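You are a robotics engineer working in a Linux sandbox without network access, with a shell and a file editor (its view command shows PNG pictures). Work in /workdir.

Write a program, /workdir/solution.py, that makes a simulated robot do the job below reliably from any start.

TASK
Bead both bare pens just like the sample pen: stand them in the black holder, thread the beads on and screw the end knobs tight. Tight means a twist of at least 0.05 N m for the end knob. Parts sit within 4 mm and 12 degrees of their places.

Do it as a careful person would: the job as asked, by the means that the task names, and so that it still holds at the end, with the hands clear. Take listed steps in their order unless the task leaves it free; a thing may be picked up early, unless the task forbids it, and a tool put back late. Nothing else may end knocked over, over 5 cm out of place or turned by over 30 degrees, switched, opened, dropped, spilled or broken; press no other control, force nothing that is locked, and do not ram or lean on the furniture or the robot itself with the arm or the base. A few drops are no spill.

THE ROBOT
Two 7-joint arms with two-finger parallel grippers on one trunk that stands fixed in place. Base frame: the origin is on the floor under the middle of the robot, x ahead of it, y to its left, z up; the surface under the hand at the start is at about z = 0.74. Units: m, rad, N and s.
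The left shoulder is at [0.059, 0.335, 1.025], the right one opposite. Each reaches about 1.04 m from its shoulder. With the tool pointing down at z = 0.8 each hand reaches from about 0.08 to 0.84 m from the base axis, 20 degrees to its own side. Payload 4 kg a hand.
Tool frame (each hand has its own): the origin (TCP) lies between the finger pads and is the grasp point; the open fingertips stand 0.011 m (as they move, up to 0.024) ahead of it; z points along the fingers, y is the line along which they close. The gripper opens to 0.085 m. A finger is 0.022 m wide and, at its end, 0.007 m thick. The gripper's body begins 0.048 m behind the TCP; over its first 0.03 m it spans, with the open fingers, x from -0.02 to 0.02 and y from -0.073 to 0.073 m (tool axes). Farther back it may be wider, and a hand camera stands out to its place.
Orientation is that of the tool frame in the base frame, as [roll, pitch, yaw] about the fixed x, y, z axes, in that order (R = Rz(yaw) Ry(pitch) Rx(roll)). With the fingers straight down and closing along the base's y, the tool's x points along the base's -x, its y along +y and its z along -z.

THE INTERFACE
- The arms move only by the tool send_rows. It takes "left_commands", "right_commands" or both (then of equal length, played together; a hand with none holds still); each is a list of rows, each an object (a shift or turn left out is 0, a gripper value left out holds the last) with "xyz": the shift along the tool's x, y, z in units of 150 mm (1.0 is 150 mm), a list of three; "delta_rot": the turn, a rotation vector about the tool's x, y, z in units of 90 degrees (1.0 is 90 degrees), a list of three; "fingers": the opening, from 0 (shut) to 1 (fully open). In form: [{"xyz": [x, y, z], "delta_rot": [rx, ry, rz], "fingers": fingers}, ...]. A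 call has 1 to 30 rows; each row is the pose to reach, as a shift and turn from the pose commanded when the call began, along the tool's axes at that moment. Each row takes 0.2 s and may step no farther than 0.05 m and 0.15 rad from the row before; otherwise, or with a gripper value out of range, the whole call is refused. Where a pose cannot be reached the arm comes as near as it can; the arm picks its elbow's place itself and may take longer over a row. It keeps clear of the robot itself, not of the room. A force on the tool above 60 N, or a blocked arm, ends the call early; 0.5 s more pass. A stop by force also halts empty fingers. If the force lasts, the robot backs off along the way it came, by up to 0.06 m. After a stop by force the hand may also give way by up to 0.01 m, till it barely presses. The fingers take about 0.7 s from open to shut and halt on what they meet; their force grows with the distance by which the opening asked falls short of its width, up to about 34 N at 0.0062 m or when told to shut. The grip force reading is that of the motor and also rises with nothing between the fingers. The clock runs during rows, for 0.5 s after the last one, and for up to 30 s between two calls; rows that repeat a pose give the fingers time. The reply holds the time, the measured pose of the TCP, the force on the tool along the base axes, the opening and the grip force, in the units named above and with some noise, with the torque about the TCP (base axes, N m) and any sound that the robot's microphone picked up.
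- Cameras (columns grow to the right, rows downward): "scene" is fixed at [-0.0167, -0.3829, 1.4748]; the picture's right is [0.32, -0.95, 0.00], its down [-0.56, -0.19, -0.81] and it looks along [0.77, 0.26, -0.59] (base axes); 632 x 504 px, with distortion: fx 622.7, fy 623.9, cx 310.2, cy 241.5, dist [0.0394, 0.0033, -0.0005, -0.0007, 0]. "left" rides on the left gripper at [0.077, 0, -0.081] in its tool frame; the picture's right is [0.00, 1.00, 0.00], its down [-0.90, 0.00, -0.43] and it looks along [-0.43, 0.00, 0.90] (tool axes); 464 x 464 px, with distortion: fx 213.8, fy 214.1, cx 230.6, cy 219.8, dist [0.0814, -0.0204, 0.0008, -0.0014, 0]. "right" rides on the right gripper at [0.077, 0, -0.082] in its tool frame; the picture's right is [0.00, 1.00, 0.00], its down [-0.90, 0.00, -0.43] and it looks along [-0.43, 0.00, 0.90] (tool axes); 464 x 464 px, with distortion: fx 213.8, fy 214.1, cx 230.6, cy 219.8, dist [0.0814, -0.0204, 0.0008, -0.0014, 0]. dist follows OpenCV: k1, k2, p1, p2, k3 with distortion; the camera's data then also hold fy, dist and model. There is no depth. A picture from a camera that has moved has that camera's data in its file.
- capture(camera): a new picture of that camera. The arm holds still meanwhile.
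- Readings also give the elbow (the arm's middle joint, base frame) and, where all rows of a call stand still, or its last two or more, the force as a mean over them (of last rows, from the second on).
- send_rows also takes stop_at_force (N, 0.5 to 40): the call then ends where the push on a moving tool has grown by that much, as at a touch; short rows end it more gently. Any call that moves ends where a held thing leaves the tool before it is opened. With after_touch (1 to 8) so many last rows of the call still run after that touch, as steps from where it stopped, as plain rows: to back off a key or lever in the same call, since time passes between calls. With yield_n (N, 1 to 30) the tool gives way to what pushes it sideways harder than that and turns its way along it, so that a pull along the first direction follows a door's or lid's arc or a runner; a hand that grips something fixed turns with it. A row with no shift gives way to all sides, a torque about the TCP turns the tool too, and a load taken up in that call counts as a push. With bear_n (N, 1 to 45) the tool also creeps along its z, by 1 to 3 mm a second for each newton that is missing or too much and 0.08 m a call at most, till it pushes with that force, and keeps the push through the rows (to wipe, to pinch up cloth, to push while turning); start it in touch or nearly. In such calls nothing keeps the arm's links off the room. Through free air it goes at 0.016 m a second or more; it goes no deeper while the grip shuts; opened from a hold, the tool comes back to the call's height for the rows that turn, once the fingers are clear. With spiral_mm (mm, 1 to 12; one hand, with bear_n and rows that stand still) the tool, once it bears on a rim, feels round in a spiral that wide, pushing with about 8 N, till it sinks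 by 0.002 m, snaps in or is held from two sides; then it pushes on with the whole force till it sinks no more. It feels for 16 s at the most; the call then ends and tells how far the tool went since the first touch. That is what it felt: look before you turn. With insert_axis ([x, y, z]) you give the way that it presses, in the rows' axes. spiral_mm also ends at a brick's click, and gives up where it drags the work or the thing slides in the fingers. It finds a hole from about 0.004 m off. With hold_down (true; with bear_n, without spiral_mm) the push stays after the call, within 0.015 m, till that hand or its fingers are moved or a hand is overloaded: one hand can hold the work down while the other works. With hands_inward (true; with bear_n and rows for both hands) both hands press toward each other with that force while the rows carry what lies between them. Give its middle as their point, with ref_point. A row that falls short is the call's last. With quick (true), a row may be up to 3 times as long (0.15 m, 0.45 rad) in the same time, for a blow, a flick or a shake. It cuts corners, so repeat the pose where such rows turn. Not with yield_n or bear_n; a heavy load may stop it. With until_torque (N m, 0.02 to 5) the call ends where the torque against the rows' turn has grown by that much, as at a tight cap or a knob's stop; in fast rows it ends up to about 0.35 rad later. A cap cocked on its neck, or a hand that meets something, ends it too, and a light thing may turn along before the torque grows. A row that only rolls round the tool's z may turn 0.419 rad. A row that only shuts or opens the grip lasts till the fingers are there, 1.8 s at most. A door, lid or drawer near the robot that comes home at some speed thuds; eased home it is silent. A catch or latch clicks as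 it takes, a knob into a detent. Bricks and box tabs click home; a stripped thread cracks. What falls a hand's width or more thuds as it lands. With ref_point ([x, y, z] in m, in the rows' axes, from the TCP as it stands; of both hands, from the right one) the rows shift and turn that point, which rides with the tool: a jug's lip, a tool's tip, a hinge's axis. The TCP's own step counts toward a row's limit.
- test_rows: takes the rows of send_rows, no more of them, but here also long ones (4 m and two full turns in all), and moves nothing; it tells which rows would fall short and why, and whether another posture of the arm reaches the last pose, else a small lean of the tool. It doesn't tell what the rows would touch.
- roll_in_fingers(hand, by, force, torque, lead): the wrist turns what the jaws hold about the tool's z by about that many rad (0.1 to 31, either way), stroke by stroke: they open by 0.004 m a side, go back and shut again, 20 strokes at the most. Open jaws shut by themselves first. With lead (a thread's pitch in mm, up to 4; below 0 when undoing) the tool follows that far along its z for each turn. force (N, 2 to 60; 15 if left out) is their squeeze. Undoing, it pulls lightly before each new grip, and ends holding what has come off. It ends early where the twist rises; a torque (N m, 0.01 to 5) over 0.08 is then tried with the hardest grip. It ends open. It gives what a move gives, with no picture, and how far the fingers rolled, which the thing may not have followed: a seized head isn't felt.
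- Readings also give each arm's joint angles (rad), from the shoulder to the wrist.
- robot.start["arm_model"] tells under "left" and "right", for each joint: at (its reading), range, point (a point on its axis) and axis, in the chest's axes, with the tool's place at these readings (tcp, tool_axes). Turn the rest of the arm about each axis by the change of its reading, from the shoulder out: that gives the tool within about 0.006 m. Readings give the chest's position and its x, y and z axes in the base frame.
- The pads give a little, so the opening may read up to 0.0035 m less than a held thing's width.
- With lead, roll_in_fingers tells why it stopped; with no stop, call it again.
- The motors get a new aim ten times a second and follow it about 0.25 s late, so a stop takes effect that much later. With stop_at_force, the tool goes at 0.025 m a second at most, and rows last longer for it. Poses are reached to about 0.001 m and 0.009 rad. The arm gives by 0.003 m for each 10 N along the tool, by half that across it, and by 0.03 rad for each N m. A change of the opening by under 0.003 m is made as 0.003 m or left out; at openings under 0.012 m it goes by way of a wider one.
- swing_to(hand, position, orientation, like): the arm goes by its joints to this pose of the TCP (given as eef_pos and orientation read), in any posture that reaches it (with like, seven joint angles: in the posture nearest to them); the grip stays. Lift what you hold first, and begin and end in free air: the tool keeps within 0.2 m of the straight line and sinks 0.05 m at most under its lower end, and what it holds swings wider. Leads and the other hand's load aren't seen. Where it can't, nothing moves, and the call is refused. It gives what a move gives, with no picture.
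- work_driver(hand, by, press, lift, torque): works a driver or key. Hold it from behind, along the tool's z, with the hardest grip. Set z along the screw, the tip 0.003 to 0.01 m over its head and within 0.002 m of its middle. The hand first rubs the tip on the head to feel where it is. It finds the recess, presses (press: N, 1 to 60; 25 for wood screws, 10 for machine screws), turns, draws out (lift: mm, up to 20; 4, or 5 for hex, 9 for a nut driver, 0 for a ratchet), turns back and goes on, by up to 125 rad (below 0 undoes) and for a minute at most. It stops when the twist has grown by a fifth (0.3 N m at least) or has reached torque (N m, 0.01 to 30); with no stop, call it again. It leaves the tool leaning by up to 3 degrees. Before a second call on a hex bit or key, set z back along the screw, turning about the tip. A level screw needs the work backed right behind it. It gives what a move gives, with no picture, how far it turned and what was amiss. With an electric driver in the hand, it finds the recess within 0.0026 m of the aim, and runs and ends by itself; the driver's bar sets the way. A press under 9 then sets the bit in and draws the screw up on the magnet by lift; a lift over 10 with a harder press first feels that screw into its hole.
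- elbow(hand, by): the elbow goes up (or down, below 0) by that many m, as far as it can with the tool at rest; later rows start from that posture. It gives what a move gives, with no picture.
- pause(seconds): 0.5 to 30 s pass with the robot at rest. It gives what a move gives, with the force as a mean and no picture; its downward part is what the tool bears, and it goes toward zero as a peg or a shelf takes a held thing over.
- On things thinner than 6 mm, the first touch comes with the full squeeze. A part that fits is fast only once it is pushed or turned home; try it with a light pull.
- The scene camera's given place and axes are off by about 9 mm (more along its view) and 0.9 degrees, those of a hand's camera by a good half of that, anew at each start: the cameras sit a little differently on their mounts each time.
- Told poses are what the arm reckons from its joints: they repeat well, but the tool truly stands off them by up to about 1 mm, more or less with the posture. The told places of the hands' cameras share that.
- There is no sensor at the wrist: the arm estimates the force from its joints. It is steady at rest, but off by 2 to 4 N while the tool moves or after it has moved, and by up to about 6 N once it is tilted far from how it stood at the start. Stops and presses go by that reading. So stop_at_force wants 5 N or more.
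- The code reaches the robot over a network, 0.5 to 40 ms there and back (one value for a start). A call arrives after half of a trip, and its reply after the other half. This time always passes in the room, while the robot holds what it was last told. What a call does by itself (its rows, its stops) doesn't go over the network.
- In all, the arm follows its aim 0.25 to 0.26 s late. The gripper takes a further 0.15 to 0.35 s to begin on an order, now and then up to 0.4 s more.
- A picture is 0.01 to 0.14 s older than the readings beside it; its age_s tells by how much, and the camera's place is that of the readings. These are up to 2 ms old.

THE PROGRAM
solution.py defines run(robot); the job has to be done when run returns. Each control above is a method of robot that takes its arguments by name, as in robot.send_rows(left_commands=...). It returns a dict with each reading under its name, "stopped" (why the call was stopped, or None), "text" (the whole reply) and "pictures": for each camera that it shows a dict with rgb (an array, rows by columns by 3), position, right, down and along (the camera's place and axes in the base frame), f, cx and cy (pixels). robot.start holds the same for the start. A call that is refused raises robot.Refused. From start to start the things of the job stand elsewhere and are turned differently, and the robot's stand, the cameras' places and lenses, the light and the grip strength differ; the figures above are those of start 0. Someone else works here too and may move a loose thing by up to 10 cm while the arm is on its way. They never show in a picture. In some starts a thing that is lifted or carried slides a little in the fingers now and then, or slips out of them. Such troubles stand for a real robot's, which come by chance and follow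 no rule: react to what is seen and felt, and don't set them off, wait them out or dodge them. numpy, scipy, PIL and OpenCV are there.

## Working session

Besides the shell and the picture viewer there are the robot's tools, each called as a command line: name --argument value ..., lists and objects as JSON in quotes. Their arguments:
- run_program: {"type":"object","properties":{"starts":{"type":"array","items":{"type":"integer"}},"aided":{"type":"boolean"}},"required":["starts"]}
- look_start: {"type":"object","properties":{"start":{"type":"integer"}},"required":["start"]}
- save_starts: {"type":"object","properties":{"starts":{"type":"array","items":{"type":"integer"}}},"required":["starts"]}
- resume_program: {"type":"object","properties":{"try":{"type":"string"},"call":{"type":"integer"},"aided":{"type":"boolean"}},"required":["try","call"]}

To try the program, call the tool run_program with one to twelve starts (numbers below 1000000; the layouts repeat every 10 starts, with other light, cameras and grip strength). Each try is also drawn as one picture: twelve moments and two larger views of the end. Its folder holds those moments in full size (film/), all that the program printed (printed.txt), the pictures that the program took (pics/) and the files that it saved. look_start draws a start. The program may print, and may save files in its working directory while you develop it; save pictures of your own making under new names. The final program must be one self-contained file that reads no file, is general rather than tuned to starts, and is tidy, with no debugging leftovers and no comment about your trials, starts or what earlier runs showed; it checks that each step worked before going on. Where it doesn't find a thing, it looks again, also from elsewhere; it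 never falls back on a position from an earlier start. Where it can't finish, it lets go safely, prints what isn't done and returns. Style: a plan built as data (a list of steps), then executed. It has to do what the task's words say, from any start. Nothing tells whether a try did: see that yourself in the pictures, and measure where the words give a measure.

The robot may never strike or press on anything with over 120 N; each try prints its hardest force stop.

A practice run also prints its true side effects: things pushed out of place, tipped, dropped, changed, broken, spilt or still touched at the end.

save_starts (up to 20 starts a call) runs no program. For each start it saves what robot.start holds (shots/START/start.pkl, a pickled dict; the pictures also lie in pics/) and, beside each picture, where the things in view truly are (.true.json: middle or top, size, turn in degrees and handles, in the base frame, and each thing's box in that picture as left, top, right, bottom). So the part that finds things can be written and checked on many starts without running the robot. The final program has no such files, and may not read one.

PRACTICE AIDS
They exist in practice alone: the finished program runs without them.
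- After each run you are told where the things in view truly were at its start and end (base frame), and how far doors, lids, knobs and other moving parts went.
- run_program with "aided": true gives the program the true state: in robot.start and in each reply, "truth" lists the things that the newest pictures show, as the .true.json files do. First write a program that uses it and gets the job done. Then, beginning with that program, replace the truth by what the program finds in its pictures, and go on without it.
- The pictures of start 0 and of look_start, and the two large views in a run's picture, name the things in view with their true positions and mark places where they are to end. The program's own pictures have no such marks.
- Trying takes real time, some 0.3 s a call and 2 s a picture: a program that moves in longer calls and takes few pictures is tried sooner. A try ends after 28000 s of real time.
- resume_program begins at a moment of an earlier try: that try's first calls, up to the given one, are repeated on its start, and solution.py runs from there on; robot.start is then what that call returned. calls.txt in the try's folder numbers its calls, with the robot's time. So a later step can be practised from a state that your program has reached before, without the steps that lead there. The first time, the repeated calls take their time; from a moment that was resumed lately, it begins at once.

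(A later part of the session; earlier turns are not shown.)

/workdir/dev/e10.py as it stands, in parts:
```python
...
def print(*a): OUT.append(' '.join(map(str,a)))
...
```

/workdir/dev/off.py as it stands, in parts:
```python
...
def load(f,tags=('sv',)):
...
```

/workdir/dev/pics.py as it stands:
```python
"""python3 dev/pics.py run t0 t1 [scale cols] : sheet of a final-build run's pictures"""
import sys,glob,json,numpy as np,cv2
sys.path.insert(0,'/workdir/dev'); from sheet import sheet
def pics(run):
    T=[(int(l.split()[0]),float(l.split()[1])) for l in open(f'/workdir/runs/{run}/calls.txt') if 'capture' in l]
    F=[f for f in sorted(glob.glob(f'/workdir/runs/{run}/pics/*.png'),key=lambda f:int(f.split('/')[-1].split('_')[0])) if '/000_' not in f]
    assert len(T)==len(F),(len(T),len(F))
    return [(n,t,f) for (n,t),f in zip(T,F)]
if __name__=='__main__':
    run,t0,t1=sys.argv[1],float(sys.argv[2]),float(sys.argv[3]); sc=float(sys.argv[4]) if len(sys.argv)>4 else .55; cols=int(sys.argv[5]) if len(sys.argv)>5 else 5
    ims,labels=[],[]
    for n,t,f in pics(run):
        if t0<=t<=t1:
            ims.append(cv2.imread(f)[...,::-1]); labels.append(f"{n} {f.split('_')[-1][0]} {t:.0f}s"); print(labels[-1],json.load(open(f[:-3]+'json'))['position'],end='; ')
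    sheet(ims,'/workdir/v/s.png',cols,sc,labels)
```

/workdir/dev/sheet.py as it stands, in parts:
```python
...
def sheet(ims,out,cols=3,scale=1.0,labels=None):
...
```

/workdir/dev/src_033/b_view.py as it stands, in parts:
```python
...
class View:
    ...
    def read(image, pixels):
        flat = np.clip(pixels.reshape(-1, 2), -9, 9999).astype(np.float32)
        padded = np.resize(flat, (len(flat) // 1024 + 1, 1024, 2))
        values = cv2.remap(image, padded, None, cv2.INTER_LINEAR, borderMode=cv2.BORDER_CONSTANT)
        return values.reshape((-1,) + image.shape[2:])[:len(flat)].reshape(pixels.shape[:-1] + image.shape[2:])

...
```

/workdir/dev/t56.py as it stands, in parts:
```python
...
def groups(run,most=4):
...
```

run_program --starts '[50,51,52,53,54,55,56,57,58,59]'

```text
start 50: the program ran to its end; ended at 1501 s after 872 calls; force stops 0; side effects: none; picture: runs/035_start50/film.png
truly, at the start (base frame, m): pen holder middle [0.83, -0.025, 0.77], turned 100.0 degrees; bare pen middle [0.621, -0.008, 0.772], turned -2.0 degrees; purple rhinestone bead middle [0.765, 0.101, 0.756], turned 57.0 degrees; silver spacer middle [0.741, 0.217, 0.761], turned 178.0 degrees; pearl bead middle [0.653, -0.175, 0.761], turned 165.0 degrees; gold spacer middle [0.625, 0.122, 0.761], turned 178.0 degrees; teal rhinestone bead middle [0.611, -0.325, 0.748], turned 110.0 degrees; bare pen middle [0.675, -0.009, 0.772], turned -2.0 degrees; purple rhinestone bead middle [0.616, 0.296, 0.748], turned -53.0 degrees; silver spacer middle [0.727, -0.239, 0.761], turned 178.0 degrees; pearl bead middle [0.722, 0.088, 0.756], turned 131.0 degrees; gold spacer middle [0.671, -0.237, 0.761], turned 178.0 degrees; teal rhinestone bead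 middle [0.698, 0.177, 0.761], turned 93.0 degrees; end knob middle [0.687, -0.14, 0.761], turned 134.0 degrees; end knob middle [0.546, 0.083, 0.748], turned -150.0 degrees; black rhinestone bead middle [0.617, -0.138, 0.765], turned 178.0 degrees
truly, at the end (base frame, m): pen holder middle [0.828, -0.025, 0.77], turned 100.0 degrees; bare pen middle [0.837, -0.062, 0.829], turned -77.0 degrees; purple rhinestone bead middle [0.821, 0.017, 0.84], turned 9.0 degrees; silver spacer middle [0.837, -0.061, 0.852], turned 119.0 degrees; pearl bead middle [0.822, 0.017, 0.865], turned 130.0 degrees; gold spacer middle [0.822, 0.017, 0.877], turned 100.0 degrees; teal rhinestone bead middle [0.838, -0.06, 0.889], turned 63.0 degrees; bare pen middle [0.821, 0.016, 0.829], turned -25.0 degrees; purple rhinestone bead middle [0.837, -0.061, 0.84], turned -96.0 degrees; silver spacer middle [0.822, 0.017, 0.852], turned 132.0 degrees; pearl bead middle [0.838, -0.061, 0.865], turned 28.0 degrees; gold spacer middle [0.838, -0.06, 0.877], turned 128.0 degrees; teal rhinestone bead middle [0.821, 0.017, 0.889], turned -6.0 degrees; end knob middle [0.838, -0.06, 0.905], turned 17.0 degrees; end knob middle [0.821, 0.017, 0.905], turned 158.0 degrees; door lever middle [0.339, 0.622, 1.021], turned to -0.0 degrees (shut 0.0, open 40.0)
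truly, parts that move: door lever turns from 0 (shut) to 40 (open) degrees: -0 at the start, -0 to -0 on the way, -0 at the end
The sample reads, from the collar up: purple bead, silver spacer, pearl bead, gold spacer, teal bead
put the end knob on pen 2: the left arm stopped: stopped in row 20 (left hand): the held thing left the tool; the commanded pose is now the measured one
Both pens stand in the holder, beaded like the sample, with their end knobs tight.

start 51: the program ran to its end; ended at 2130 s after 1163 calls; force stops 0; side effects: none; picture: runs/035_start51/film.png
truly, at the start (base frame, m): pen holder middle [0.777, -0.057, 0.77], turned -72.0 degrees; bare pen middle [0.599, -0.083, 0.772], turned 0.0 degrees; purple rhinestone bead middle [0.604, 0.131, 0.761], turned -125.0 degrees; silver spacer middle [0.714, 0.145, 0.761], turned 180.0 degrees; pearl bead middle [0.544, -0.248, 0.748], turned -14.0 degrees; gold spacer middle [0.6, 0.047, 0.761], turned 180.0 degrees; teal rhinestone bead middle [0.62, -0.283, 0.761], turned -122.0 degrees; bare pen middle [0.654, -0.083, 0.772], turned 0.0 degrees; purple rhinestone bead middle [0.576, 0.17, 0.756], turned -117.0 degrees; silver spacer middle [0.712, -0.311, 0.761], turned 180.0 degrees; pearl bead middle [0.662, 0.082, 0.761], turned -87.0 degrees; gold spacer middle [0.655, -0.311, 0.761], turned 180.0 degrees; teal rhinestone bead middle [0.515, -0.015, 0.749], turned 96.0 degrees; end knob middle [0.826, -0.245, 0.756], turned 35.0 degrees; end knob middle [0.55, 0.084, 0.748], turned 172.0 degrees; black rhinestone bead middle [0.599, -0.213, 0.765], turned 180.0 degrees
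truly, at the end (base frame, m): pen holder middle [0.775, -0.058, 0.77], turned -72.0 degrees; bare pen middle [0.787, -0.097, 0.829], turned 24.0 degrees; purple rhinestone bead middle [0.765, -0.02, 0.84], turned -18.0 degrees; silver spacer middle [0.787, -0.097, 0.852], turned 136.0 degrees; pearl bead middle [0.765, -0.02, 0.865], turned -88.0 degrees; gold spacer middle [0.787, -0.097, 0.877], turned 76.0 degrees; teal rhinestone bead middle [0.766, -0.021, 0.889], turned 136.0 degrees; bare pen middle [0.764, -0.021, 0.829], turned -125.0 degrees; purple rhinestone bead middle [0.787, -0.097, 0.84], turned -154.0 degrees; silver spacer middle [0.764, -0.02, 0.852], turned 64.0 degrees; pearl bead middle [0.787, -0.097, 0.865], turned -127.0 degrees; gold spacer middle [0.765, -0.021, 0.877], turned 86.0 degrees; teal rhinestone bead middle [0.787, -0.097, 0.889], turned -30.0 degrees; end knob middle [0.766, -0.022, 0.905], turned -104.0 degrees; end knob middle [0.786, -0.098, 0.905], turned 9.0 degrees; pink rhinestone bead middle [0.657, 0.145, 0.765], turned 180.0 degrees
The sample reads, from the collar up: purple bead, silver spacer, pearl bead, gold spacer, teal bead
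stand pen 1 in the holder: the pen has turned in the fingers
stand pen 1 in the holder: the right arm stopped: stopped in row 4 (right hand): the held thing left the tool; the commanded pose is now the measured one
stand pen 1 in the holder: the fingers shut to 0.0 mm on what should be 12.0 mm
thread part 5 onto pen 1: the right arm stopped: stopped in row 6 (right hand): the held thing left the tool; the commanded pose is now the measured one
thread part 1 onto pen 2: the left elbow would meet the wall
put the end knob on pen 2: the right arm stopped: stopped in row 6 (right hand): the held thing left the tool; the commanded pose is now the measured one
put the end knob on pen 2: the right arm stopped: stopped in row 12 (right hand): the held thing left the tool; the commanded pose is now the measured one
Both pens stand in the holder, beaded like the sample, with their end knobs tight.

start 52: the program ran to its end; ended at 2251 s after 1312 calls; force stops 0; side effects: none; picture: runs/035_start52/film.png
truly, at the start (base frame, m): pen holder middle [0.83, -0.041, 0.77], turned 2.0 degrees; bare pen middle [0.595, -0.025, 0.772], turned 0.0 degrees; purple rhinestone bead middle [0.691, 0.131, 0.761], turned -88.0 degrees; silver spacer middle [0.709, 0.203, 0.761], turned 180.0 degrees; pearl bead middle [0.61, -0.314, 0.748], turned 144.0 degrees; gold spacer middle [0.595, 0.105, 0.761], turned 180.0 degrees; teal rhinestone bead middle [0.633, -0.152, 0.761], turned -102.0 degrees; bare pen middle [0.65, -0.025, 0.772], turned 0.0 degrees; purple rhinestone bead middle [0.661, 0.32, 0.748], turned -6.0 degrees; silver spacer middle [0.709, -0.253, 0.761], turned 180.0 degrees; pearl bead middle [0.621, 0.101, 0.762], turned 107.0 degrees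; gold spacer middle [0.652, -0.253, 0.761], turned 180.0 degrees; teal rhinestone bead middle [0.678, 0.056, 0.756], turned 23.0 degrees; end knob middle [0.771, -0.204, 0.756], turned 52.0 degrees; end knob middle [0.538, 0.211, 0.748], turned 2.0 degrees; black rhinestone bead middle [0.595, -0.155, 0.765], turned 180.0 degrees
truly, at the end (base frame, m): pen holder middle [0.789, -0.041, 0.77], turned 3.0 degrees; bare pen middle [0.75, -0.042, 0.829], turned -53.0 degrees; purple rhinestone bead middle [0.829, -0.036, 0.84], turned -125.0 degrees; pearl bead middle [0.83, -0.035, 0.865], turned 86.0 degrees; teal rhinestone bead middle [0.83, -0.034, 0.889], turned -139.0 degrees; bare pen middle [0.829, -0.037, 0.829], turned 18.0 degrees; purple rhinestone bead middle [0.75, -0.041, 0.84], turned -117.0 degrees; silver spacer middle [0.75, -0.041, 0.852], turned 111.0 degrees; pearl bead middle [0.75, -0.041, 0.865], turned -15.0 degrees; teal rhinestone bead middle [0.75, -0.041, 0.889], turned -81.0 degrees; end knob middle [0.83, -0.034, 0.905], turned -75.0 degrees; end knob middle [0.75, -0.041, 0.905], turned -41.0 degrees; pink rhinestone bead middle [0.651, 0.203, 0.765], turned -180.0 degrees; bead peg plate middle [0.651, 0.154, 0.755], turned -90.0 degrees; bead peg plate middle [0.651, -0.204, 0.755], turned -90.0 degrees; black rhinestone bead middle [0.594, -0.155, 0.765], turned 180.0 degrees
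The sample reads, from the collar up: purple bead, silver spacer, pearl bead, gold spacer, teal bead
thread part 3 onto pen 2: the fingers shut to 0.0 mm on what should be 17.8 mm
put the end knob on pen 1: the end knob is no longer where it was
put the end knob on pen 1: the fingers shut to 0.0 mm on what should be 15.8 mm
put the end knob on pen 2: the end knob is no longer where it was
put the end knob on pen 2: no end knob is in view
Both pens stand in the holder, beaded like the sample, with their end knobs tight.

start 53: the program ran to its end; ended at 1806 s after 1031 calls; force stops 0; side effects: none; picture: runs/035_start53/film.png
truly, at the start (base frame, m): pen holder middle [0.754, 0.042, 0.77], turned 73.0 degrees; bare pen middle [0.586, 0.024, 0.772], turned -3.0 degrees; purple rhinestone bead middle [0.631, 0.202, 0.761], turned -169.0 degrees; silver spacer middle [0.711, 0.247, 0.761], turned 177.0 degrees; pearl bead middle [0.535, -0.223, 0.756], turned 64.0 degrees; gold spacer middle [0.592, 0.154, 0.761], turned 177.0 degrees; teal rhinestone bead middle [0.68, -0.293, 0.748], turned -161.0 degrees; bare pen middle [0.641, 0.022, 0.772], turned -3.0 degrees; purple rhinestone bead middle [0.544, 0.285, 0.748], turned 78.0 degrees; silver spacer middle [0.689, -0.209, 0.761], turned 177.0 degrees; pearl bead middle [0.661, 0.176, 0.762], turned -9.0 degrees; gold spacer middle [0.632, -0.206, 0.761], turned 177.0 degrees; teal rhinestone bead middle [0.709, 0.198, 0.765], turned 177.0 degrees; end knob middle [0.664, -0.084, 0.756], turned 13.0 degrees; end knob middle [0.507, 0.077, 0.748], turned -89.0 degrees; pink rhinestone bead middle [0.654, 0.249, 0.765], turned 177.0 degrees
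truly, at the end (base frame, m): pen holder middle [0.754, 0.042, 0.77], turned 73.0 degrees; bare pen middle [0.742, 0.002, 0.829], turned -146.0 degrees; purple rhinestone bead middle [0.767, 0.079, 0.84], turned 91.0 degrees; silver spacer middle [0.741, 0.002, 0.852], turned 46.0 degrees; pearl bead middle [0.741, 0.002, 0.865], turned -55.0 degrees; gold spacer middle [0.74, 0.002, 0.877], turned 55.0 degrees; teal rhinestone bead middle [0.74, 0.001, 0.889], turned 96.0 degrees; bare pen middle [0.767, 0.079, 0.829], turned -10.0 degrees; purple rhinestone bead middle [0.741, 0.002, 0.84], turned -34.0 degrees; silver spacer middle [0.767, 0.079, 0.852], turned 40.0 degrees; pearl bead middle [0.767, 0.079, 0.865], turned 67.0 degrees; gold spacer middle [0.767, 0.079, 0.877], turned 109.0 degrees; teal rhinestone bead middle [0.768, 0.079, 0.889], turned 57.0 degrees; end knob middle [0.768, 0.078, 0.905], turned 161.0 degrees; end knob middle [0.74, 0.001, 0.905], turned 36.0 degrees; pink rhinestone bead middle [0.652, 0.253, 0.765], turned 179.0 degrees
The sample reads, from the collar up: purple bead, silver spacer, pearl bead, gold spacer, teal bead
stand pen 2 in the holder: the check shows that it has not worked
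stand pen 2 in the holder: the pen has to be laid down and taken afresh
thread part 3 onto pen 1: the pearl bead is no longer where it was
thread part 3 onto pen 2: the pearl bead is no longer where it was
put the end knob on pen 2: the end knob is no longer where it was
Both pens stand in the holder, beaded like the sample, with their end knobs tight.

start 54: the program ran to its end; ended at 1364 s after 771 calls; force stops 0; side effects: none; picture: runs/035_start54/film.png
truly, at the start (base frame, m): pen holder middle [0.806, -0.051, 0.77], turned -107.0 degrees; bare pen middle [0.601, -0.041, 0.772], turned 0.0 degrees; purple rhinestone bead middle [0.664, 0.12, 0.762], turned 150.0 degrees; silver spacer middle [0.714, 0.188, 0.761], turned -180.0 degrees; pearl bead middle [0.658, -0.35, 0.748], turned 142.0 degrees; gold spacer middle [0.601, 0.089, 0.761], turned -180.0 degrees; teal rhinestone bead middle [0.546, -0.218, 0.748], turned -19.0 degrees; bare pen middle [0.656, -0.041, 0.772], turned 0.0 degrees; purple rhinestone bead middle [0.582, 0.264, 0.748], turned 159.0 degrees; silver spacer middle [0.716, -0.268, 0.761], turned -180.0 degrees; pearl bead middle [0.712, 0.045, 0.756], turned 63.0 degrees; gold spacer middle [0.659, -0.268, 0.761], turned -180.0 degrees; teal rhinestone bead middle [0.679, 0.135, 0.761], turned -75.0 degrees; end knob middle [0.774, -0.191, 0.756], turned 78.0 degrees; end knob middle [0.544, 0.19, 0.748], turned 137.0 degrees; pink rhinestone bead middle [0.657, 0.188, 0.765], turned -180.0 degrees
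truly, at the end (base frame, m): pen holder middle [0.806, -0.051, 0.77], turned -107.0 degrees; bare pen middle [0.793, -0.088, 0.829], turned -102.0 degrees; purple rhinestone bead middle [0.816, -0.012, 0.84], turned -21.0 degrees; silver spacer middle [0.793, -0.088, 0.852], turned 119.0 degrees; pearl bead middle [0.815, -0.012, 0.865], turned 75.0 degrees; gold spacer middle [0.815, -0.012, 0.877], turned 131.0 degrees; teal rhinestone bead middle [0.793, -0.087, 0.889], turned -51.0 degrees; bare pen middle [0.816, -0.012, 0.829], turned -45.0 degrees; purple rhinestone bead middle [0.793, -0.088, 0.84], turned 109.0 degrees; silver spacer middle [0.816, -0.012, 0.852], turned 110.0 degrees; pearl bead middle [0.793, -0.088, 0.865], turned -2.0 degrees; gold spacer middle [0.793, -0.088, 0.877], turned 127.0 degrees; teal rhinestone bead middle [0.815, -0.011, 0.889], turned -169.0 degrees; end knob middle [0.815, -0.012, 0.905], turned -9.0 degrees; end knob middle [0.793, -0.088, 0.905], turned -12.0 degrees; pink rhinestone bead middle [0.657, 0.188, 0.765], turned -180.0 degrees
The sample reads, from the collar up: purple bead, silver spacer, pearl bead, gold spacer, teal bead
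Both pens stand in the holder, beaded like the sample, with their end knobs tight.

start 55: the program ran to its end; ended at 1643 s after 932 calls; force stops 0; side effects: none; picture: runs/035_start55/film.png
truly, at the start (base frame, m): pen holder middle [0.813, -0.1, 0.77], turned 172.0 degrees; bare pen middle [0.589, -0.093, 0.772], turned -10.0 degrees; purple rhinestone bead middle [0.671, 0.05, 0.761], turned 52.0 degrees; silver spacer middle [0.74, 0.112, 0.761], turned 170.0 degrees; pearl bead middle [0.491, -0.287, 0.749], turned -105.0 degrees; gold spacer middle [0.611, 0.035, 0.761], turned 170.0 degrees; teal rhinestone bead middle [0.601, -0.3, 0.762], turned 127.0 degrees; bare pen middle [0.643, -0.102, 0.772], turned -10.0 degrees; purple rhinestone bead middle [0.626, 0.203, 0.748], turned -104.0 degrees; silver spacer middle [0.662, -0.337, 0.761], turned 170.0 degrees; pearl bead middle [0.622, 0.113, 0.762], turned 169.0 degrees; gold spacer middle [0.605, -0.327, 0.761], turned 170.0 degrees; teal rhinestone bead middle [0.716, 0.049, 0.761], turned -171.0 degrees; end knob middle [0.772, -0.214, 0.756], turned -99.0 degrees; end knob middle [0.55, 0.077, 0.748], turned 127.0 degrees; black rhinestone bead middle [0.566, -0.221, 0.765], turned 170.0 degrees
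truly, at the end (base frame, m): pen holder middle [0.774, -0.095, 0.77], turned 172.0 degrees; bare pen middle [0.736, -0.091, 0.829], turned -140.0 degrees; purple rhinestone bead middle [0.813, -0.102, 0.84], turned 3.0 degrees; silver spacer middle [0.814, -0.102, 0.852], turned 135.0 degrees; pearl bead middle [0.814, -0.102, 0.865], turned -92.0 degrees; gold spacer middle [0.813, -0.102, 0.877], turned 125.0 degrees; teal rhinestone bead middle [0.739, -0.093, 0.889], turned 8.0 degrees; bare pen middle [0.814, -0.102, 0.829], turned 22.0 degrees; purple rhinestone bead middle [0.737, -0.092, 0.84], turned 137.0 degrees; silver spacer middle [0.737, -0.092, 0.852], turned 97.0 degrees; pearl bead middle [0.738, -0.092, 0.865], turned 14.0 degrees; gold spacer middle [0.738, -0.093, 0.877], turned 5.0 degrees; teal rhinestone bead middle [0.813, -0.102, 0.889], turned 87.0 degrees; end knob middle [0.814, -0.103, 0.905], turned 148.0 degrees; end knob middle [0.739, -0.093, 0.905], turned -10.0 degrees; pink rhinestone bead middle [0.683, 0.122, 0.765], turned 170.0 degrees
The sample reads, from the collar up: purple bead, silver spacer, pearl bead, gold spacer, teal bead
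thread part 5 onto pen 2: the teal bead is no longer where it was
Both pens stand in the holder, beaded like the sample, with their end knobs tight.

start 56: the program ran to its end; ended at 1326 s after 710 calls; force stops 0; side effects: none; picture: runs/035_start56/film.png
truly, at the start (base frame, m): pen holder middle [0.812, 0.113, 0.77], turned -170.0 degrees; bare pen middle [0.586, 0.066, 0.772], turned -2.0 degrees; purple rhinestone bead middle [0.688, 0.153, 0.756], turned -176.0 degrees; silver spacer middle [0.707, 0.29, 0.761], turned 178.0 degrees; pearl bead middle [0.621, -0.038, 0.756], turned 152.0 degrees; gold spacer middle [0.59, 0.196, 0.761], turned 178.0 degrees; teal rhinestone bead middle [0.676, -0.232, 0.748], turned -44.0 degrees; bare pen middle [0.641, 0.064, 0.772], turned -2.0 degrees; purple rhinestone bead middle [0.608, 0.358, 0.748], turned 121.0 degrees; silver spacer middle [0.692, -0.166, 0.761], turned 178.0 degrees; pearl bead middle [0.647, 0.194, 0.765], turned 178.0 degrees; gold spacer middle [0.635, -0.164, 0.761], turned 178.0 degrees; teal rhinestone bead middle [0.685, 0.236, 0.761], turned -75.0 degrees; end knob middle [0.785, -0.037, 0.756], turned -3.0 degrees; end knob middle [0.535, 0.132, 0.748], turned 22.0 degrees; black rhinestone bead middle [0.581, -0.064, 0.765], turned 178.0 degrees
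truly, at the end (base frame, m): pen holder middle [0.781, 0.108, 0.77], turned -176.0 degrees; bare pen middle [0.742, 0.107, 0.829], turned -130.0 degrees; purple rhinestone bead middle [0.82, 0.112, 0.84], turned 97.0 degrees; silver spacer middle [0.742, 0.107, 0.852], turned 60.0 degrees; pearl bead middle [0.82, 0.113, 0.865], turned 99.0 degrees; gold spacer middle [0.82, 0.113, 0.877], turned 45.0 degrees; teal rhinestone bead middle [0.743, 0.108, 0.889], turned -138.0 degrees; bare pen middle [0.821, 0.112, 0.829], turned -64.0 degrees; purple rhinestone bead middle [0.742, 0.107, 0.84], turned -13.0 degrees; silver spacer middle [0.82, 0.112, 0.852], turned 61.0 degrees; pearl bead middle [0.742, 0.107, 0.865], turned 61.0 degrees; gold spacer middle [0.743, 0.108, 0.877], turned 96.0 degrees; teal rhinestone bead middle [0.82, 0.113, 0.889], turned 124.0 degrees; end knob middle [0.821, 0.114, 0.905], turned -164.0 degrees; end knob middle [0.743, 0.109, 0.905], turned -158.0 degrees; pink rhinestone bead middle [0.651, 0.292, 0.765], turned 178.0 degrees
The sample reads, from the collar up: purple bead, silver spacer, pearl bead, gold spacer, teal bead
Both pens stand in the holder, beaded like the sample, with their end knobs tight.

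start 57: the program ran to its end; ended at 1693 s after 951 calls; force stops 0; side effects: none; picture: runs/035_start57/film.png
truly, at the start (base frame, m): pen holder middle [0.802, -0.049, 0.77], turned -179.0 degrees; bare pen middle [0.611, -0.081, 0.772], turned 2.0 degrees; purple rhinestone bead middle [0.726, -0.016, 0.757], turned -176.0 degrees; silver spacer middle [0.716, 0.151, 0.761], turned -178.0 degrees; pearl bead middle [0.577, -0.19, 0.756], turned 178.0 degrees; gold spacer middle [0.606, 0.049, 0.761], turned -178.0 degrees; teal rhinestone bead middle [0.539, -0.265, 0.748], turned 82.0 degrees; bare pen middle [0.666, -0.079, 0.772], turned 2.0 degrees; purple rhinestone bead middle [0.597, 0.271, 0.748], turned 4.0 degrees; silver spacer middle [0.735, -0.305, 0.761], turned -178.0 degrees; pearl bead middle [0.648, 0.015, 0.757], turned 0.0 degrees; gold spacer middle [0.678, -0.307, 0.761], turned -178.0 degrees; teal rhinestone bead middle [0.672, 0.079, 0.761], turned 31.0 degrees; end knob middle [0.693, -0.207, 0.761], turned 52.0 degrees; end knob middle [0.543, 0.029, 0.748], turned 157.0 degrees; black rhinestone bead middle [0.617, -0.211, 0.765], turned -178.0 degrees
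truly, at the end (base frame, m): pen holder middle [0.791, -0.049, 0.77], turned -178.0 degrees; teal rhinestone bead middle [0.829, -0.05, 0.889], turned -27.0 degrees; end knob middle [0.829, -0.049, 0.905], turned 53.0 degrees; black rhinestone bead middle [0.617, -0.211, 0.765], turned -178.0 degrees; bead peg plate middle [0.676, -0.258, 0.755], turned -88.0 degrees; blue rhinestone bead middle [0.731, -0.207, 0.765], turned -178.0 degrees; sample stand middle [0.799, 0.096, 0.769], turned -88.0 degrees
truly, parts that move: door lever turns from 0 (shut) to 40 (open) degrees: -0 at the start, -0 to -0 on the way, -0 at the end
The sample reads, from the collar up: purple bead, silver spacer, pearl bead, gold spacer, teal bead
thread part 1 onto pen 2: the purple bead is no longer where it was
thread part 1 onto pen 2: the left arm stopped: stopped in row 12 (left hand): the held thing left the tool; the commanded pose is now the measured one
Both pens stand in the holder, beaded like the sample, with their end knobs tight.

start 58: the program ran to its end; ended at 1423 s after 813 calls; force stops 0; side effects: none; picture: runs/035_start58/film.png
truly, at the start (base frame, m): pen holder middle [0.794, -0.075, 0.77], turned 102.0 degrees; bare pen middle [0.595, -0.075, 0.772], turned 0.0 degrees; purple rhinestone bead middle [0.707, -0.032, 0.756], turned 135.0 degrees; silver spacer middle [0.709, 0.153, 0.761], turned 180.0 degrees; pearl bead middle [0.615, -0.357, 0.748], turned -177.0 degrees; gold spacer middle [0.595, 0.055, 0.761], turned 180.0 degrees; teal rhinestone bead middle [0.573, -0.346, 0.748], turned 131.0 degrees; bare pen middle [0.65, -0.075, 0.772], turned 0.0 degrees; purple rhinestone bead middle [0.604, 0.205, 0.748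], turned -93.0 degrees; silver spacer middle [0.709, -0.303, 0.761], turned 180.0 degrees; pearl bead middle [0.631, 0.048, 0.761], turned -92.0 degrees; gold spacer middle [0.652, -0.303, 0.761], turned 180.0 degrees; teal rhinestone bead middle [0.687, 0.066, 0.761], turned -94.0 degrees; end knob middle [0.703, -0.265, 0.761], turned -118.0 degrees; end knob middle [0.569, 0.111, 0.756], turned 159.0 degrees; black rhinestone bead middle [0.595, -0.205, 0.765], turned 180.0 degrees
truly, at the end (base frame, m): pen holder middle [0.792, -0.077, 0.77], turned 102.0 degrees; bare pen middle [0.802, -0.115, 0.829], turned -41.0 degrees; purple rhinestone bead middle [0.783, -0.038, 0.84], turned 84.0 degrees; silver spacer middle [0.783, -0.038, 0.852], turned 111.0 degrees; pearl bead middle [0.783, -0.038, 0.865], turned 80.0 degrees; gold spacer middle [0.783, -0.037, 0.877], turned 134.0 degrees; teal rhinestone bead middle [0.804, -0.115, 0.889], turned -165.0 degrees; bare pen middle [0.784, -0.038, 0.829], turned -11.0 degrees; purple rhinestone bead middle [0.802, -0.116, 0.84], turned 90.0 degrees; silver spacer middle [0.803, -0.115, 0.852], turned 145.0 degrees; pearl bead middle [0.803, -0.115, 0.865], turned -152.0 degrees; gold spacer middle [0.804, -0.115, 0.877], turned 130.0 degrees; teal rhinestone bead middle [0.783, -0.037, 0.889], turned -159.0 degrees; end knob middle [0.804, -0.115, 0.905], turned 145.0 degrees; end knob middle [0.784, -0.038, 0.905], turned 17.0 degrees; pink rhinestone bead middle [0.652, 0.152, 0.765], turned 180.0 degrees
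The sample reads, from the collar up: purple bead, silver spacer, pearl bead, gold spacer, teal bead
Both pens stand in the holder, beaded like the sample, with their end knobs tight.

start 59: the program ran to its end; ended at 1432 s after 811 calls; force stops 0; side effects: none; picture: runs/035_start59/film.png
truly, at the start (base frame, m): pen holder middle [0.812, 0.082, 0.77], turned 42.0 degrees; bare pen middle [0.595, 0.075, 0.772], turned 0.0 degrees; purple rhinestone bead middle [0.699, 0.19, 0.761], turned 102.0 degrees; silver spacer middle [0.709, 0.303, 0.761], turned 180.0 degrees; pearl bead middle [0.535, -0.047, 0.748], turned -91.0 degrees; gold spacer middle [0.595, 0.205, 0.761], turned 180.0 degrees; teal rhinestone bead middle [0.66, -0.239, 0.748], turned -151.0 degrees; bare pen middle [0.65, 0.075, 0.772], turned 0.0 degrees; purple rhinestone bead middle [0.554, 0.368, 0.748], turned -80.0 degrees; silver spacer middle [0.709, -0.153, 0.761], turned 180.0 degrees; pearl bead middle [0.652, 0.205, 0.765], turned 180.0 degrees; gold spacer middle [0.652, -0.153, 0.761], turned 180.0 degrees; teal rhinestone bead middle [0.709, 0.254, 0.765], turned 180.0 degrees; end knob middle [0.814, -0.049, 0.756], turned 23.0 degrees; end knob middle [0.537, 0.297, 0.748], turned 127.0 degrees; black rhinestone bead middle [0.595, -0.055, 0.765], turned 180.0 degrees
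truly, at the end (base frame, m): pen holder middle [0.79, 0.082, 0.77], turned 41.0 degrees; bare pen middle [0.758, 0.054, 0.829], turned -55.0 degrees; purple rhinestone bead middle [0.821, 0.106, 0.84], turned 108.0 degrees; silver spacer middle [0.757, 0.054, 0.852], turned 61.0 degrees; pearl bead middle [0.822, 0.106, 0.865], turned -148.0 degrees; gold spacer middle [0.822, 0.105, 0.877], turned 116.0 degrees; teal rhinestone bead middle [0.756, 0.053, 0.889], turned 142.0 degrees; bare pen middle [0.821, 0.107, 0.829], turned -86.0 degrees; purple rhinestone bead middle [0.758, 0.054, 0.84], turned 162.0 degrees; silver spacer middle [0.821, 0.106, 0.852], turned 137.0 degrees; pearl bead middle [0.756, 0.053, 0.865], turned 70.0 degrees; gold spacer middle [0.756, 0.053, 0.877], turned 106.0 degrees; teal rhinestone bead middle [0.822, 0.105, 0.889], turned 120.0 degrees; end knob middle [0.823, 0.105, 0.905], turned -99.0 degrees; end knob middle [0.756, 0.053, 0.905], turned 81.0 degrees; pink rhinestone bead middle [0.652, 0.303, 0.765], turned 180.0 degrees
The sample reads, from the collar up: purple bead, silver spacer, pearl bead, gold spacer, teal bead
Both pens stand in the holder, beaded like the sample, with their end knobs tight.
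```

```bash
cd /workdir; cat > dev/t5.py <<'E'
import sys,cv2; sys.path.insert(0,'dev')
from pics import pics; from sheet import sheet
ims=[];lab=[]
for s in (52,57):
    for n,t,f in pics(f'035_start{s}')[-4:]:
        ims.append(cv2.imread(f)[...,::-1]); lab.append(f'{s} {t:.0f}')
sheet(ims,'/workdir/v/s.png',4,0.85,lab)
E
python3 dev/t5.py; ls runs/035_start57/film; python3 - <<'E'
import pickle,numpy as np
np.set_printoptions(precision=3,suppress=True,linewidth=170)
st,C=pickle.load(open('/workdir/runs/034_start45/calls.pkl','rb'))
for c,k,r in C:
    if 1560<r['clock']<1606 and c=='send_rows': print(round(r['clock'],1),list(k)[0][:5],len(list(k.values())[0]),r['left_wrist_torque'],r['right_wrist_torque'],r['left_width'],r['right_width'],r['left_grasp_force'],r['right_grasp_force'])
E
grep stroke runs/034_start45/notes.txt | tail -5
```

```text
00_0s.png
01_53s.png
02_109s.png
03_179s.png
04_287s.png
05_396s.png
06_610s.png
07_796s.png
08_983s.png
09_1218s.png
10_1428s.png
11_1693s.png
1568.0 #104 stroke 5.54 0.953 0.0156 0.0108
1575.6 #105 stroke 5.77 0.948 0.0156 0.0108
1583.5 #106 stroke 6.02 0.854 0.0156 0.0108
1591.2 #107 stroke 6.25 0.504 0.016 0.0108
1599.1 #108 stroke 6.5 0.492 0.0156 0.0108Traceback (most recent call last):
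  File "<stdin>", line 5, in <module>
KeyError: 'clock'
```

View /workdir/v/s.png

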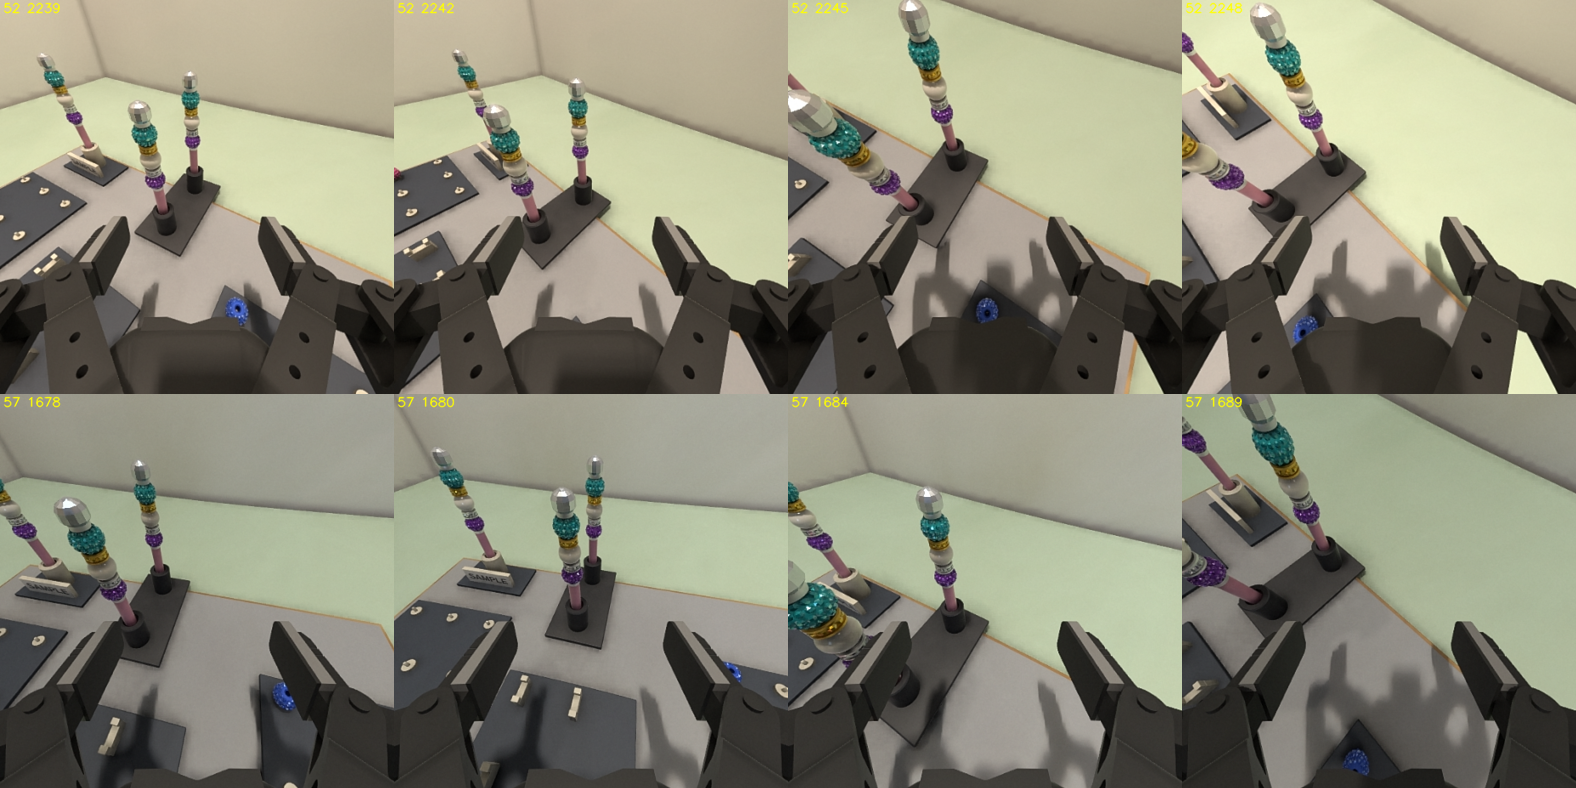

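```bash
cd /workdir && python3 - <<'E'
import pickle,numpy as np,glob
np.set_printoptions(precision=3,suppress=True,linewidth=170)
st,C=pickle.load(open('/workdir/runs/034_start45/calls.pkl','rb'))
for c,k,r in C:
    if c=='send_rows' and 1535<r['clock']<1606: print(round(r['clock'],1),list(k)[0][:5],len(list(k.values())[0]),np.array(r['left_wrist_torque']),np.array(r['right_wrist_torque']),r['left_width'],r['right_width'],r['left_grasp_force'],r['right_grasp_force'])
E
```

```text
1536.8 right 13 [-0.51 -0.16  0.2 ] [0.03 0.21 0.1 ] 0.0108 0.016 22.4 21.7
1541.4 right 15 [-0.56 -0.19  0.23] [0.22 0.37 0.05] 0.0108 0.016 21.4 21.7
1544.3 right 12 [-0.52 -0.19  0.38] [0.13 0.25 0.08] 0.0108 0.016 21.8 21.7
1549.1 right 16 [-0.5  -0.19  0.31] [0.31 0.19 0.03] 0.0108 0.016 22.0 21.9
1552.2 right 13 [-0.57 -0.27  0.26] [0.36 0.29 0.16] 0.0108 0.016 21.7 22.1
1557.0 right 15 [-0.37 -0.11  0.31] [0.28 0.28 0.02] 0.0108 0.016 21.4 21.5
1559.9 right 12 [-0.42 -0.27  0.39] [ 0.21 -0.04  0.11] 0.0108 0.016 22.2 21.7
1564.9 right 16 [-0.41 -0.17  0.38] [0.28 0.28 0.06] 0.0108 0.0156 21.3 21.6
1568.0 right 13 [-0.51 -0.2   0.39] [0.21 0.27 0.05] 0.0108 0.0156 21.8 21.9
1572.7 right 15 [-0.45 -0.17  0.47] [-0.1  -0.03 -0.21] 0.0108 0.0156 21.6 21.9
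1575.6 right 12 [-0.55 -0.31  0.32] [0.31 0.06 0.26] 0.0108 0.0156 21.7 22.0
1580.4 right 16 [-0.46 -0.18  0.36] [0.38 0.41 0.12] 0.0108 0.0156 21.8 22.2
1583.5 right 13 [-0.45 -0.25  0.28] [ 0.17 -0.16  0.1 ] 0.0108 0.0156 22.0 21.4
1588.3 right 15 [-0.38 -0.17  0.32] [0.36 0.17 0.01] 0.0108 0.016 21.8 21.4
1591.2 right 12 [-0.17 -0.04  0.29] [0.27 0.11 0.23] 0.0108 0.016 22.0 21.5
1596.0 right 16 [-0.2  -0.08  0.34] [ 0.43  0.16 -0.03] 0.0108 0.016 21.4 22.0
1599.1 right 13 [-0.38 -0.14  0.09] [0.4  0.19 0.24] 0.0108 0.0156 21.4 22.6
1600.3 right 1 [-0.42 -0.13  0.19] [0.35 0.24 0.12] 0.0108 0.0256 21.9 0.1
1601.8 right 5 [-0.43 -0.15  0.19] [-0.05  0.31 -0.03] 0.0108 0.0256 21.1 0.0
1605.1 right 14 [-0.4  -0.14  0.2 ] [-0.05  0.3   0.17] 0.0108 0.0256 21.6 0.1
```

```bash
cd /workdir && python3 - <<'E'
import pickle,numpy as np,glob,re
np.set_printoptions(precision=3,suppress=True,linewidth=170)
D=[]
for d in sorted(glob.glob('runs/0[23][1467]_start*')):
    try: st,C=pickle.load(open(d+'/calls.pkl','rb')); N=open(d+'/notes.txt').read().split('\n')
    except Exception as e: continue
    R={round(r['clock'],1):(list(k)[0].split('_')[0],r) for c,k,r in C if c=='send_rows'}; T=np.array(sorted(R))
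    G=[]
    for l in N:
        if ' screw ' in l and 'STEP' not in l: G.append([])
        m=re.match(r'\s*([\d.]+) #\d+ stroke ([\d.]+) ([\d.]+)',l)
        if m and G: G[-1].append(tuple(map(float,m.groups())))
    for g in G:
        if len(g)<10 or g[-1][2]>.72: continue
        z=[]
        for t,turns,lk in g:
            i=np.argmin(abs(T-t)); h,r=R[T[i]]; o='left' if h=='right' else 'right'
            z.append((r[h+'_wrist_torque'][2],r[o+'_wrist_torque'][2]))
        z=np.array(z); D.append((*(z[-2:].mean(0)-np.median(z[-10:-3],0)),g[-1][1]))
D=np.array(D); print(len(D),'mean',D.mean(0),'sd',D.std(0),'min',D.min(0),'max',D.max(0)); print(np.sort(D[:,0])); print(np.sort(D[:,1]))
E
```

```text
55 mean [ 0.121 -0.095 90.637] sd [  0.094   0.101 433.366] min [-0.125 -0.28   6.28 ] max [   0.305    0.21  2332.   ]
[-0.125 -0.095 -0.09  -0.015 -0.01   0.015  0.015  0.02   0.025  0.025  0.035  0.055  0.06   0.06   0.065  0.075  0.08   0.085  0.085  0.09   0.095  0.095  0.11   0.115
  0.115  0.115  0.125  0.125  0.13   0.13   0.13   0.135  0.135  0.14   0.155  0.16   0.17   0.17   0.17   0.18   0.19   0.2    0.2    0.205  0.205  0.21   0.21   0.22
  0.22   0.235  0.235  0.27   0.275  0.3    0.305]
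[-0.28  -0.275 -0.27  -0.215 -0.21  -0.205 -0.2   -0.2   -0.195 -0.195 -0.185 -0.185 -0.175 -0.165 -0.16  -0.155 -0.15  -0.14  -0.135 -0.135 -0.135 -0.13  -0.125 -0.125
 -0.12  -0.11  -0.11  -0.105 -0.09  -0.09  -0.09  -0.085 -0.075 -0.075 -0.07  -0.07  -0.07  -0.07  -0.065 -0.065 -0.055 -0.055 -0.045 -0.04  -0.01   0.015  0.02   0.02
  0.035  0.04   0.04   0.06   0.125  0.135  0.21 ]
```

```bash
cd /workdir && cmp solution.py runs/035_start50/solution.py && echo same && python3 - <<'E'
import ast,re,collections
s=open('solution.py').read(); t=ast.parse(s)
w=collections.Counter(re.findall(r'[A-Za-z_]\w*',s))
names=[n.name for n in ast.walk(t) if isinstance(n,(ast.FunctionDef,ast.ClassDef))]+[x.id for n in t.body if isinstance(n,ast.Assign) for x in ast.walk(n.targets[0]) if isinstance(x,ast.Name)]
print('unused',[n for n in names if w[n]<2 and not n.startswith('__')]); print(re.findall(r'.*(?:open\(|pickle|truth|traceback|debug|TODO|trial|start \d).*',s)); print(max(map(len,s.split('\n'))))
E
python3 - <<'E'
import sys,cv2; sys.path.insert(0,'/workdir/dev')
from pics import pics; from sheet import sheet
P=[p for p in pics('035_start53') if 125<p[1]<235][:24]
sheet([cv2.imread(f)[...,::-1] for n,t,f in P],'/workdir/v/s.png',6,.55,[f'{t:.0f}s' for n,t,f in P])
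E
```

```text
same
unused []
[]
130
```

View /workdir/v/s.png

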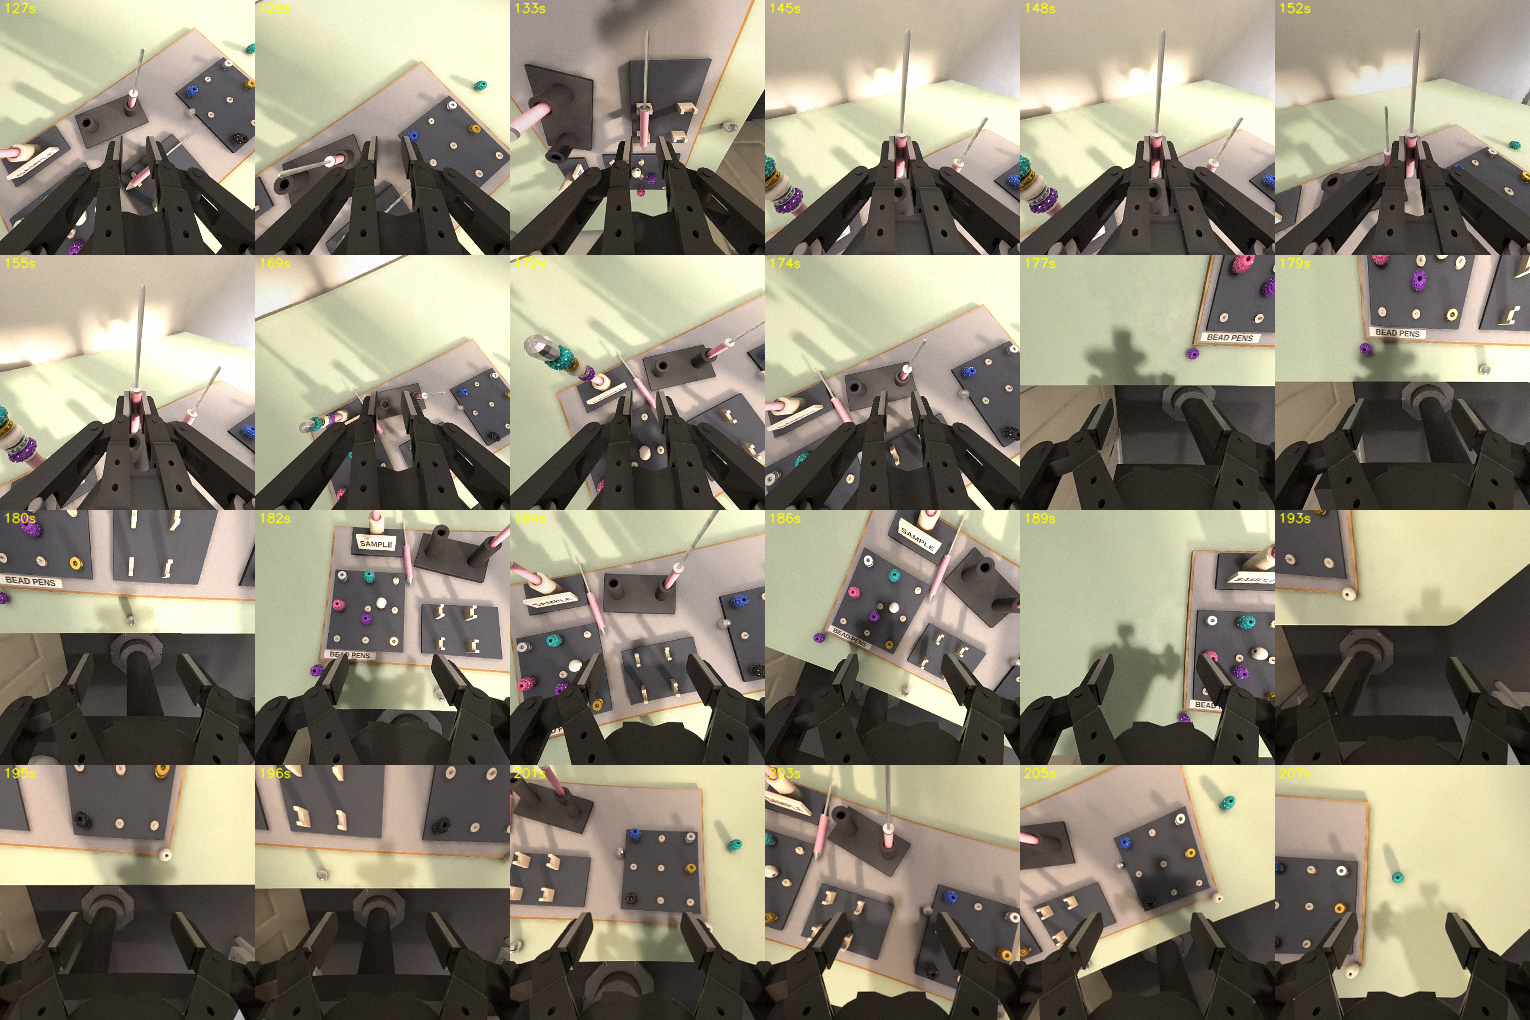

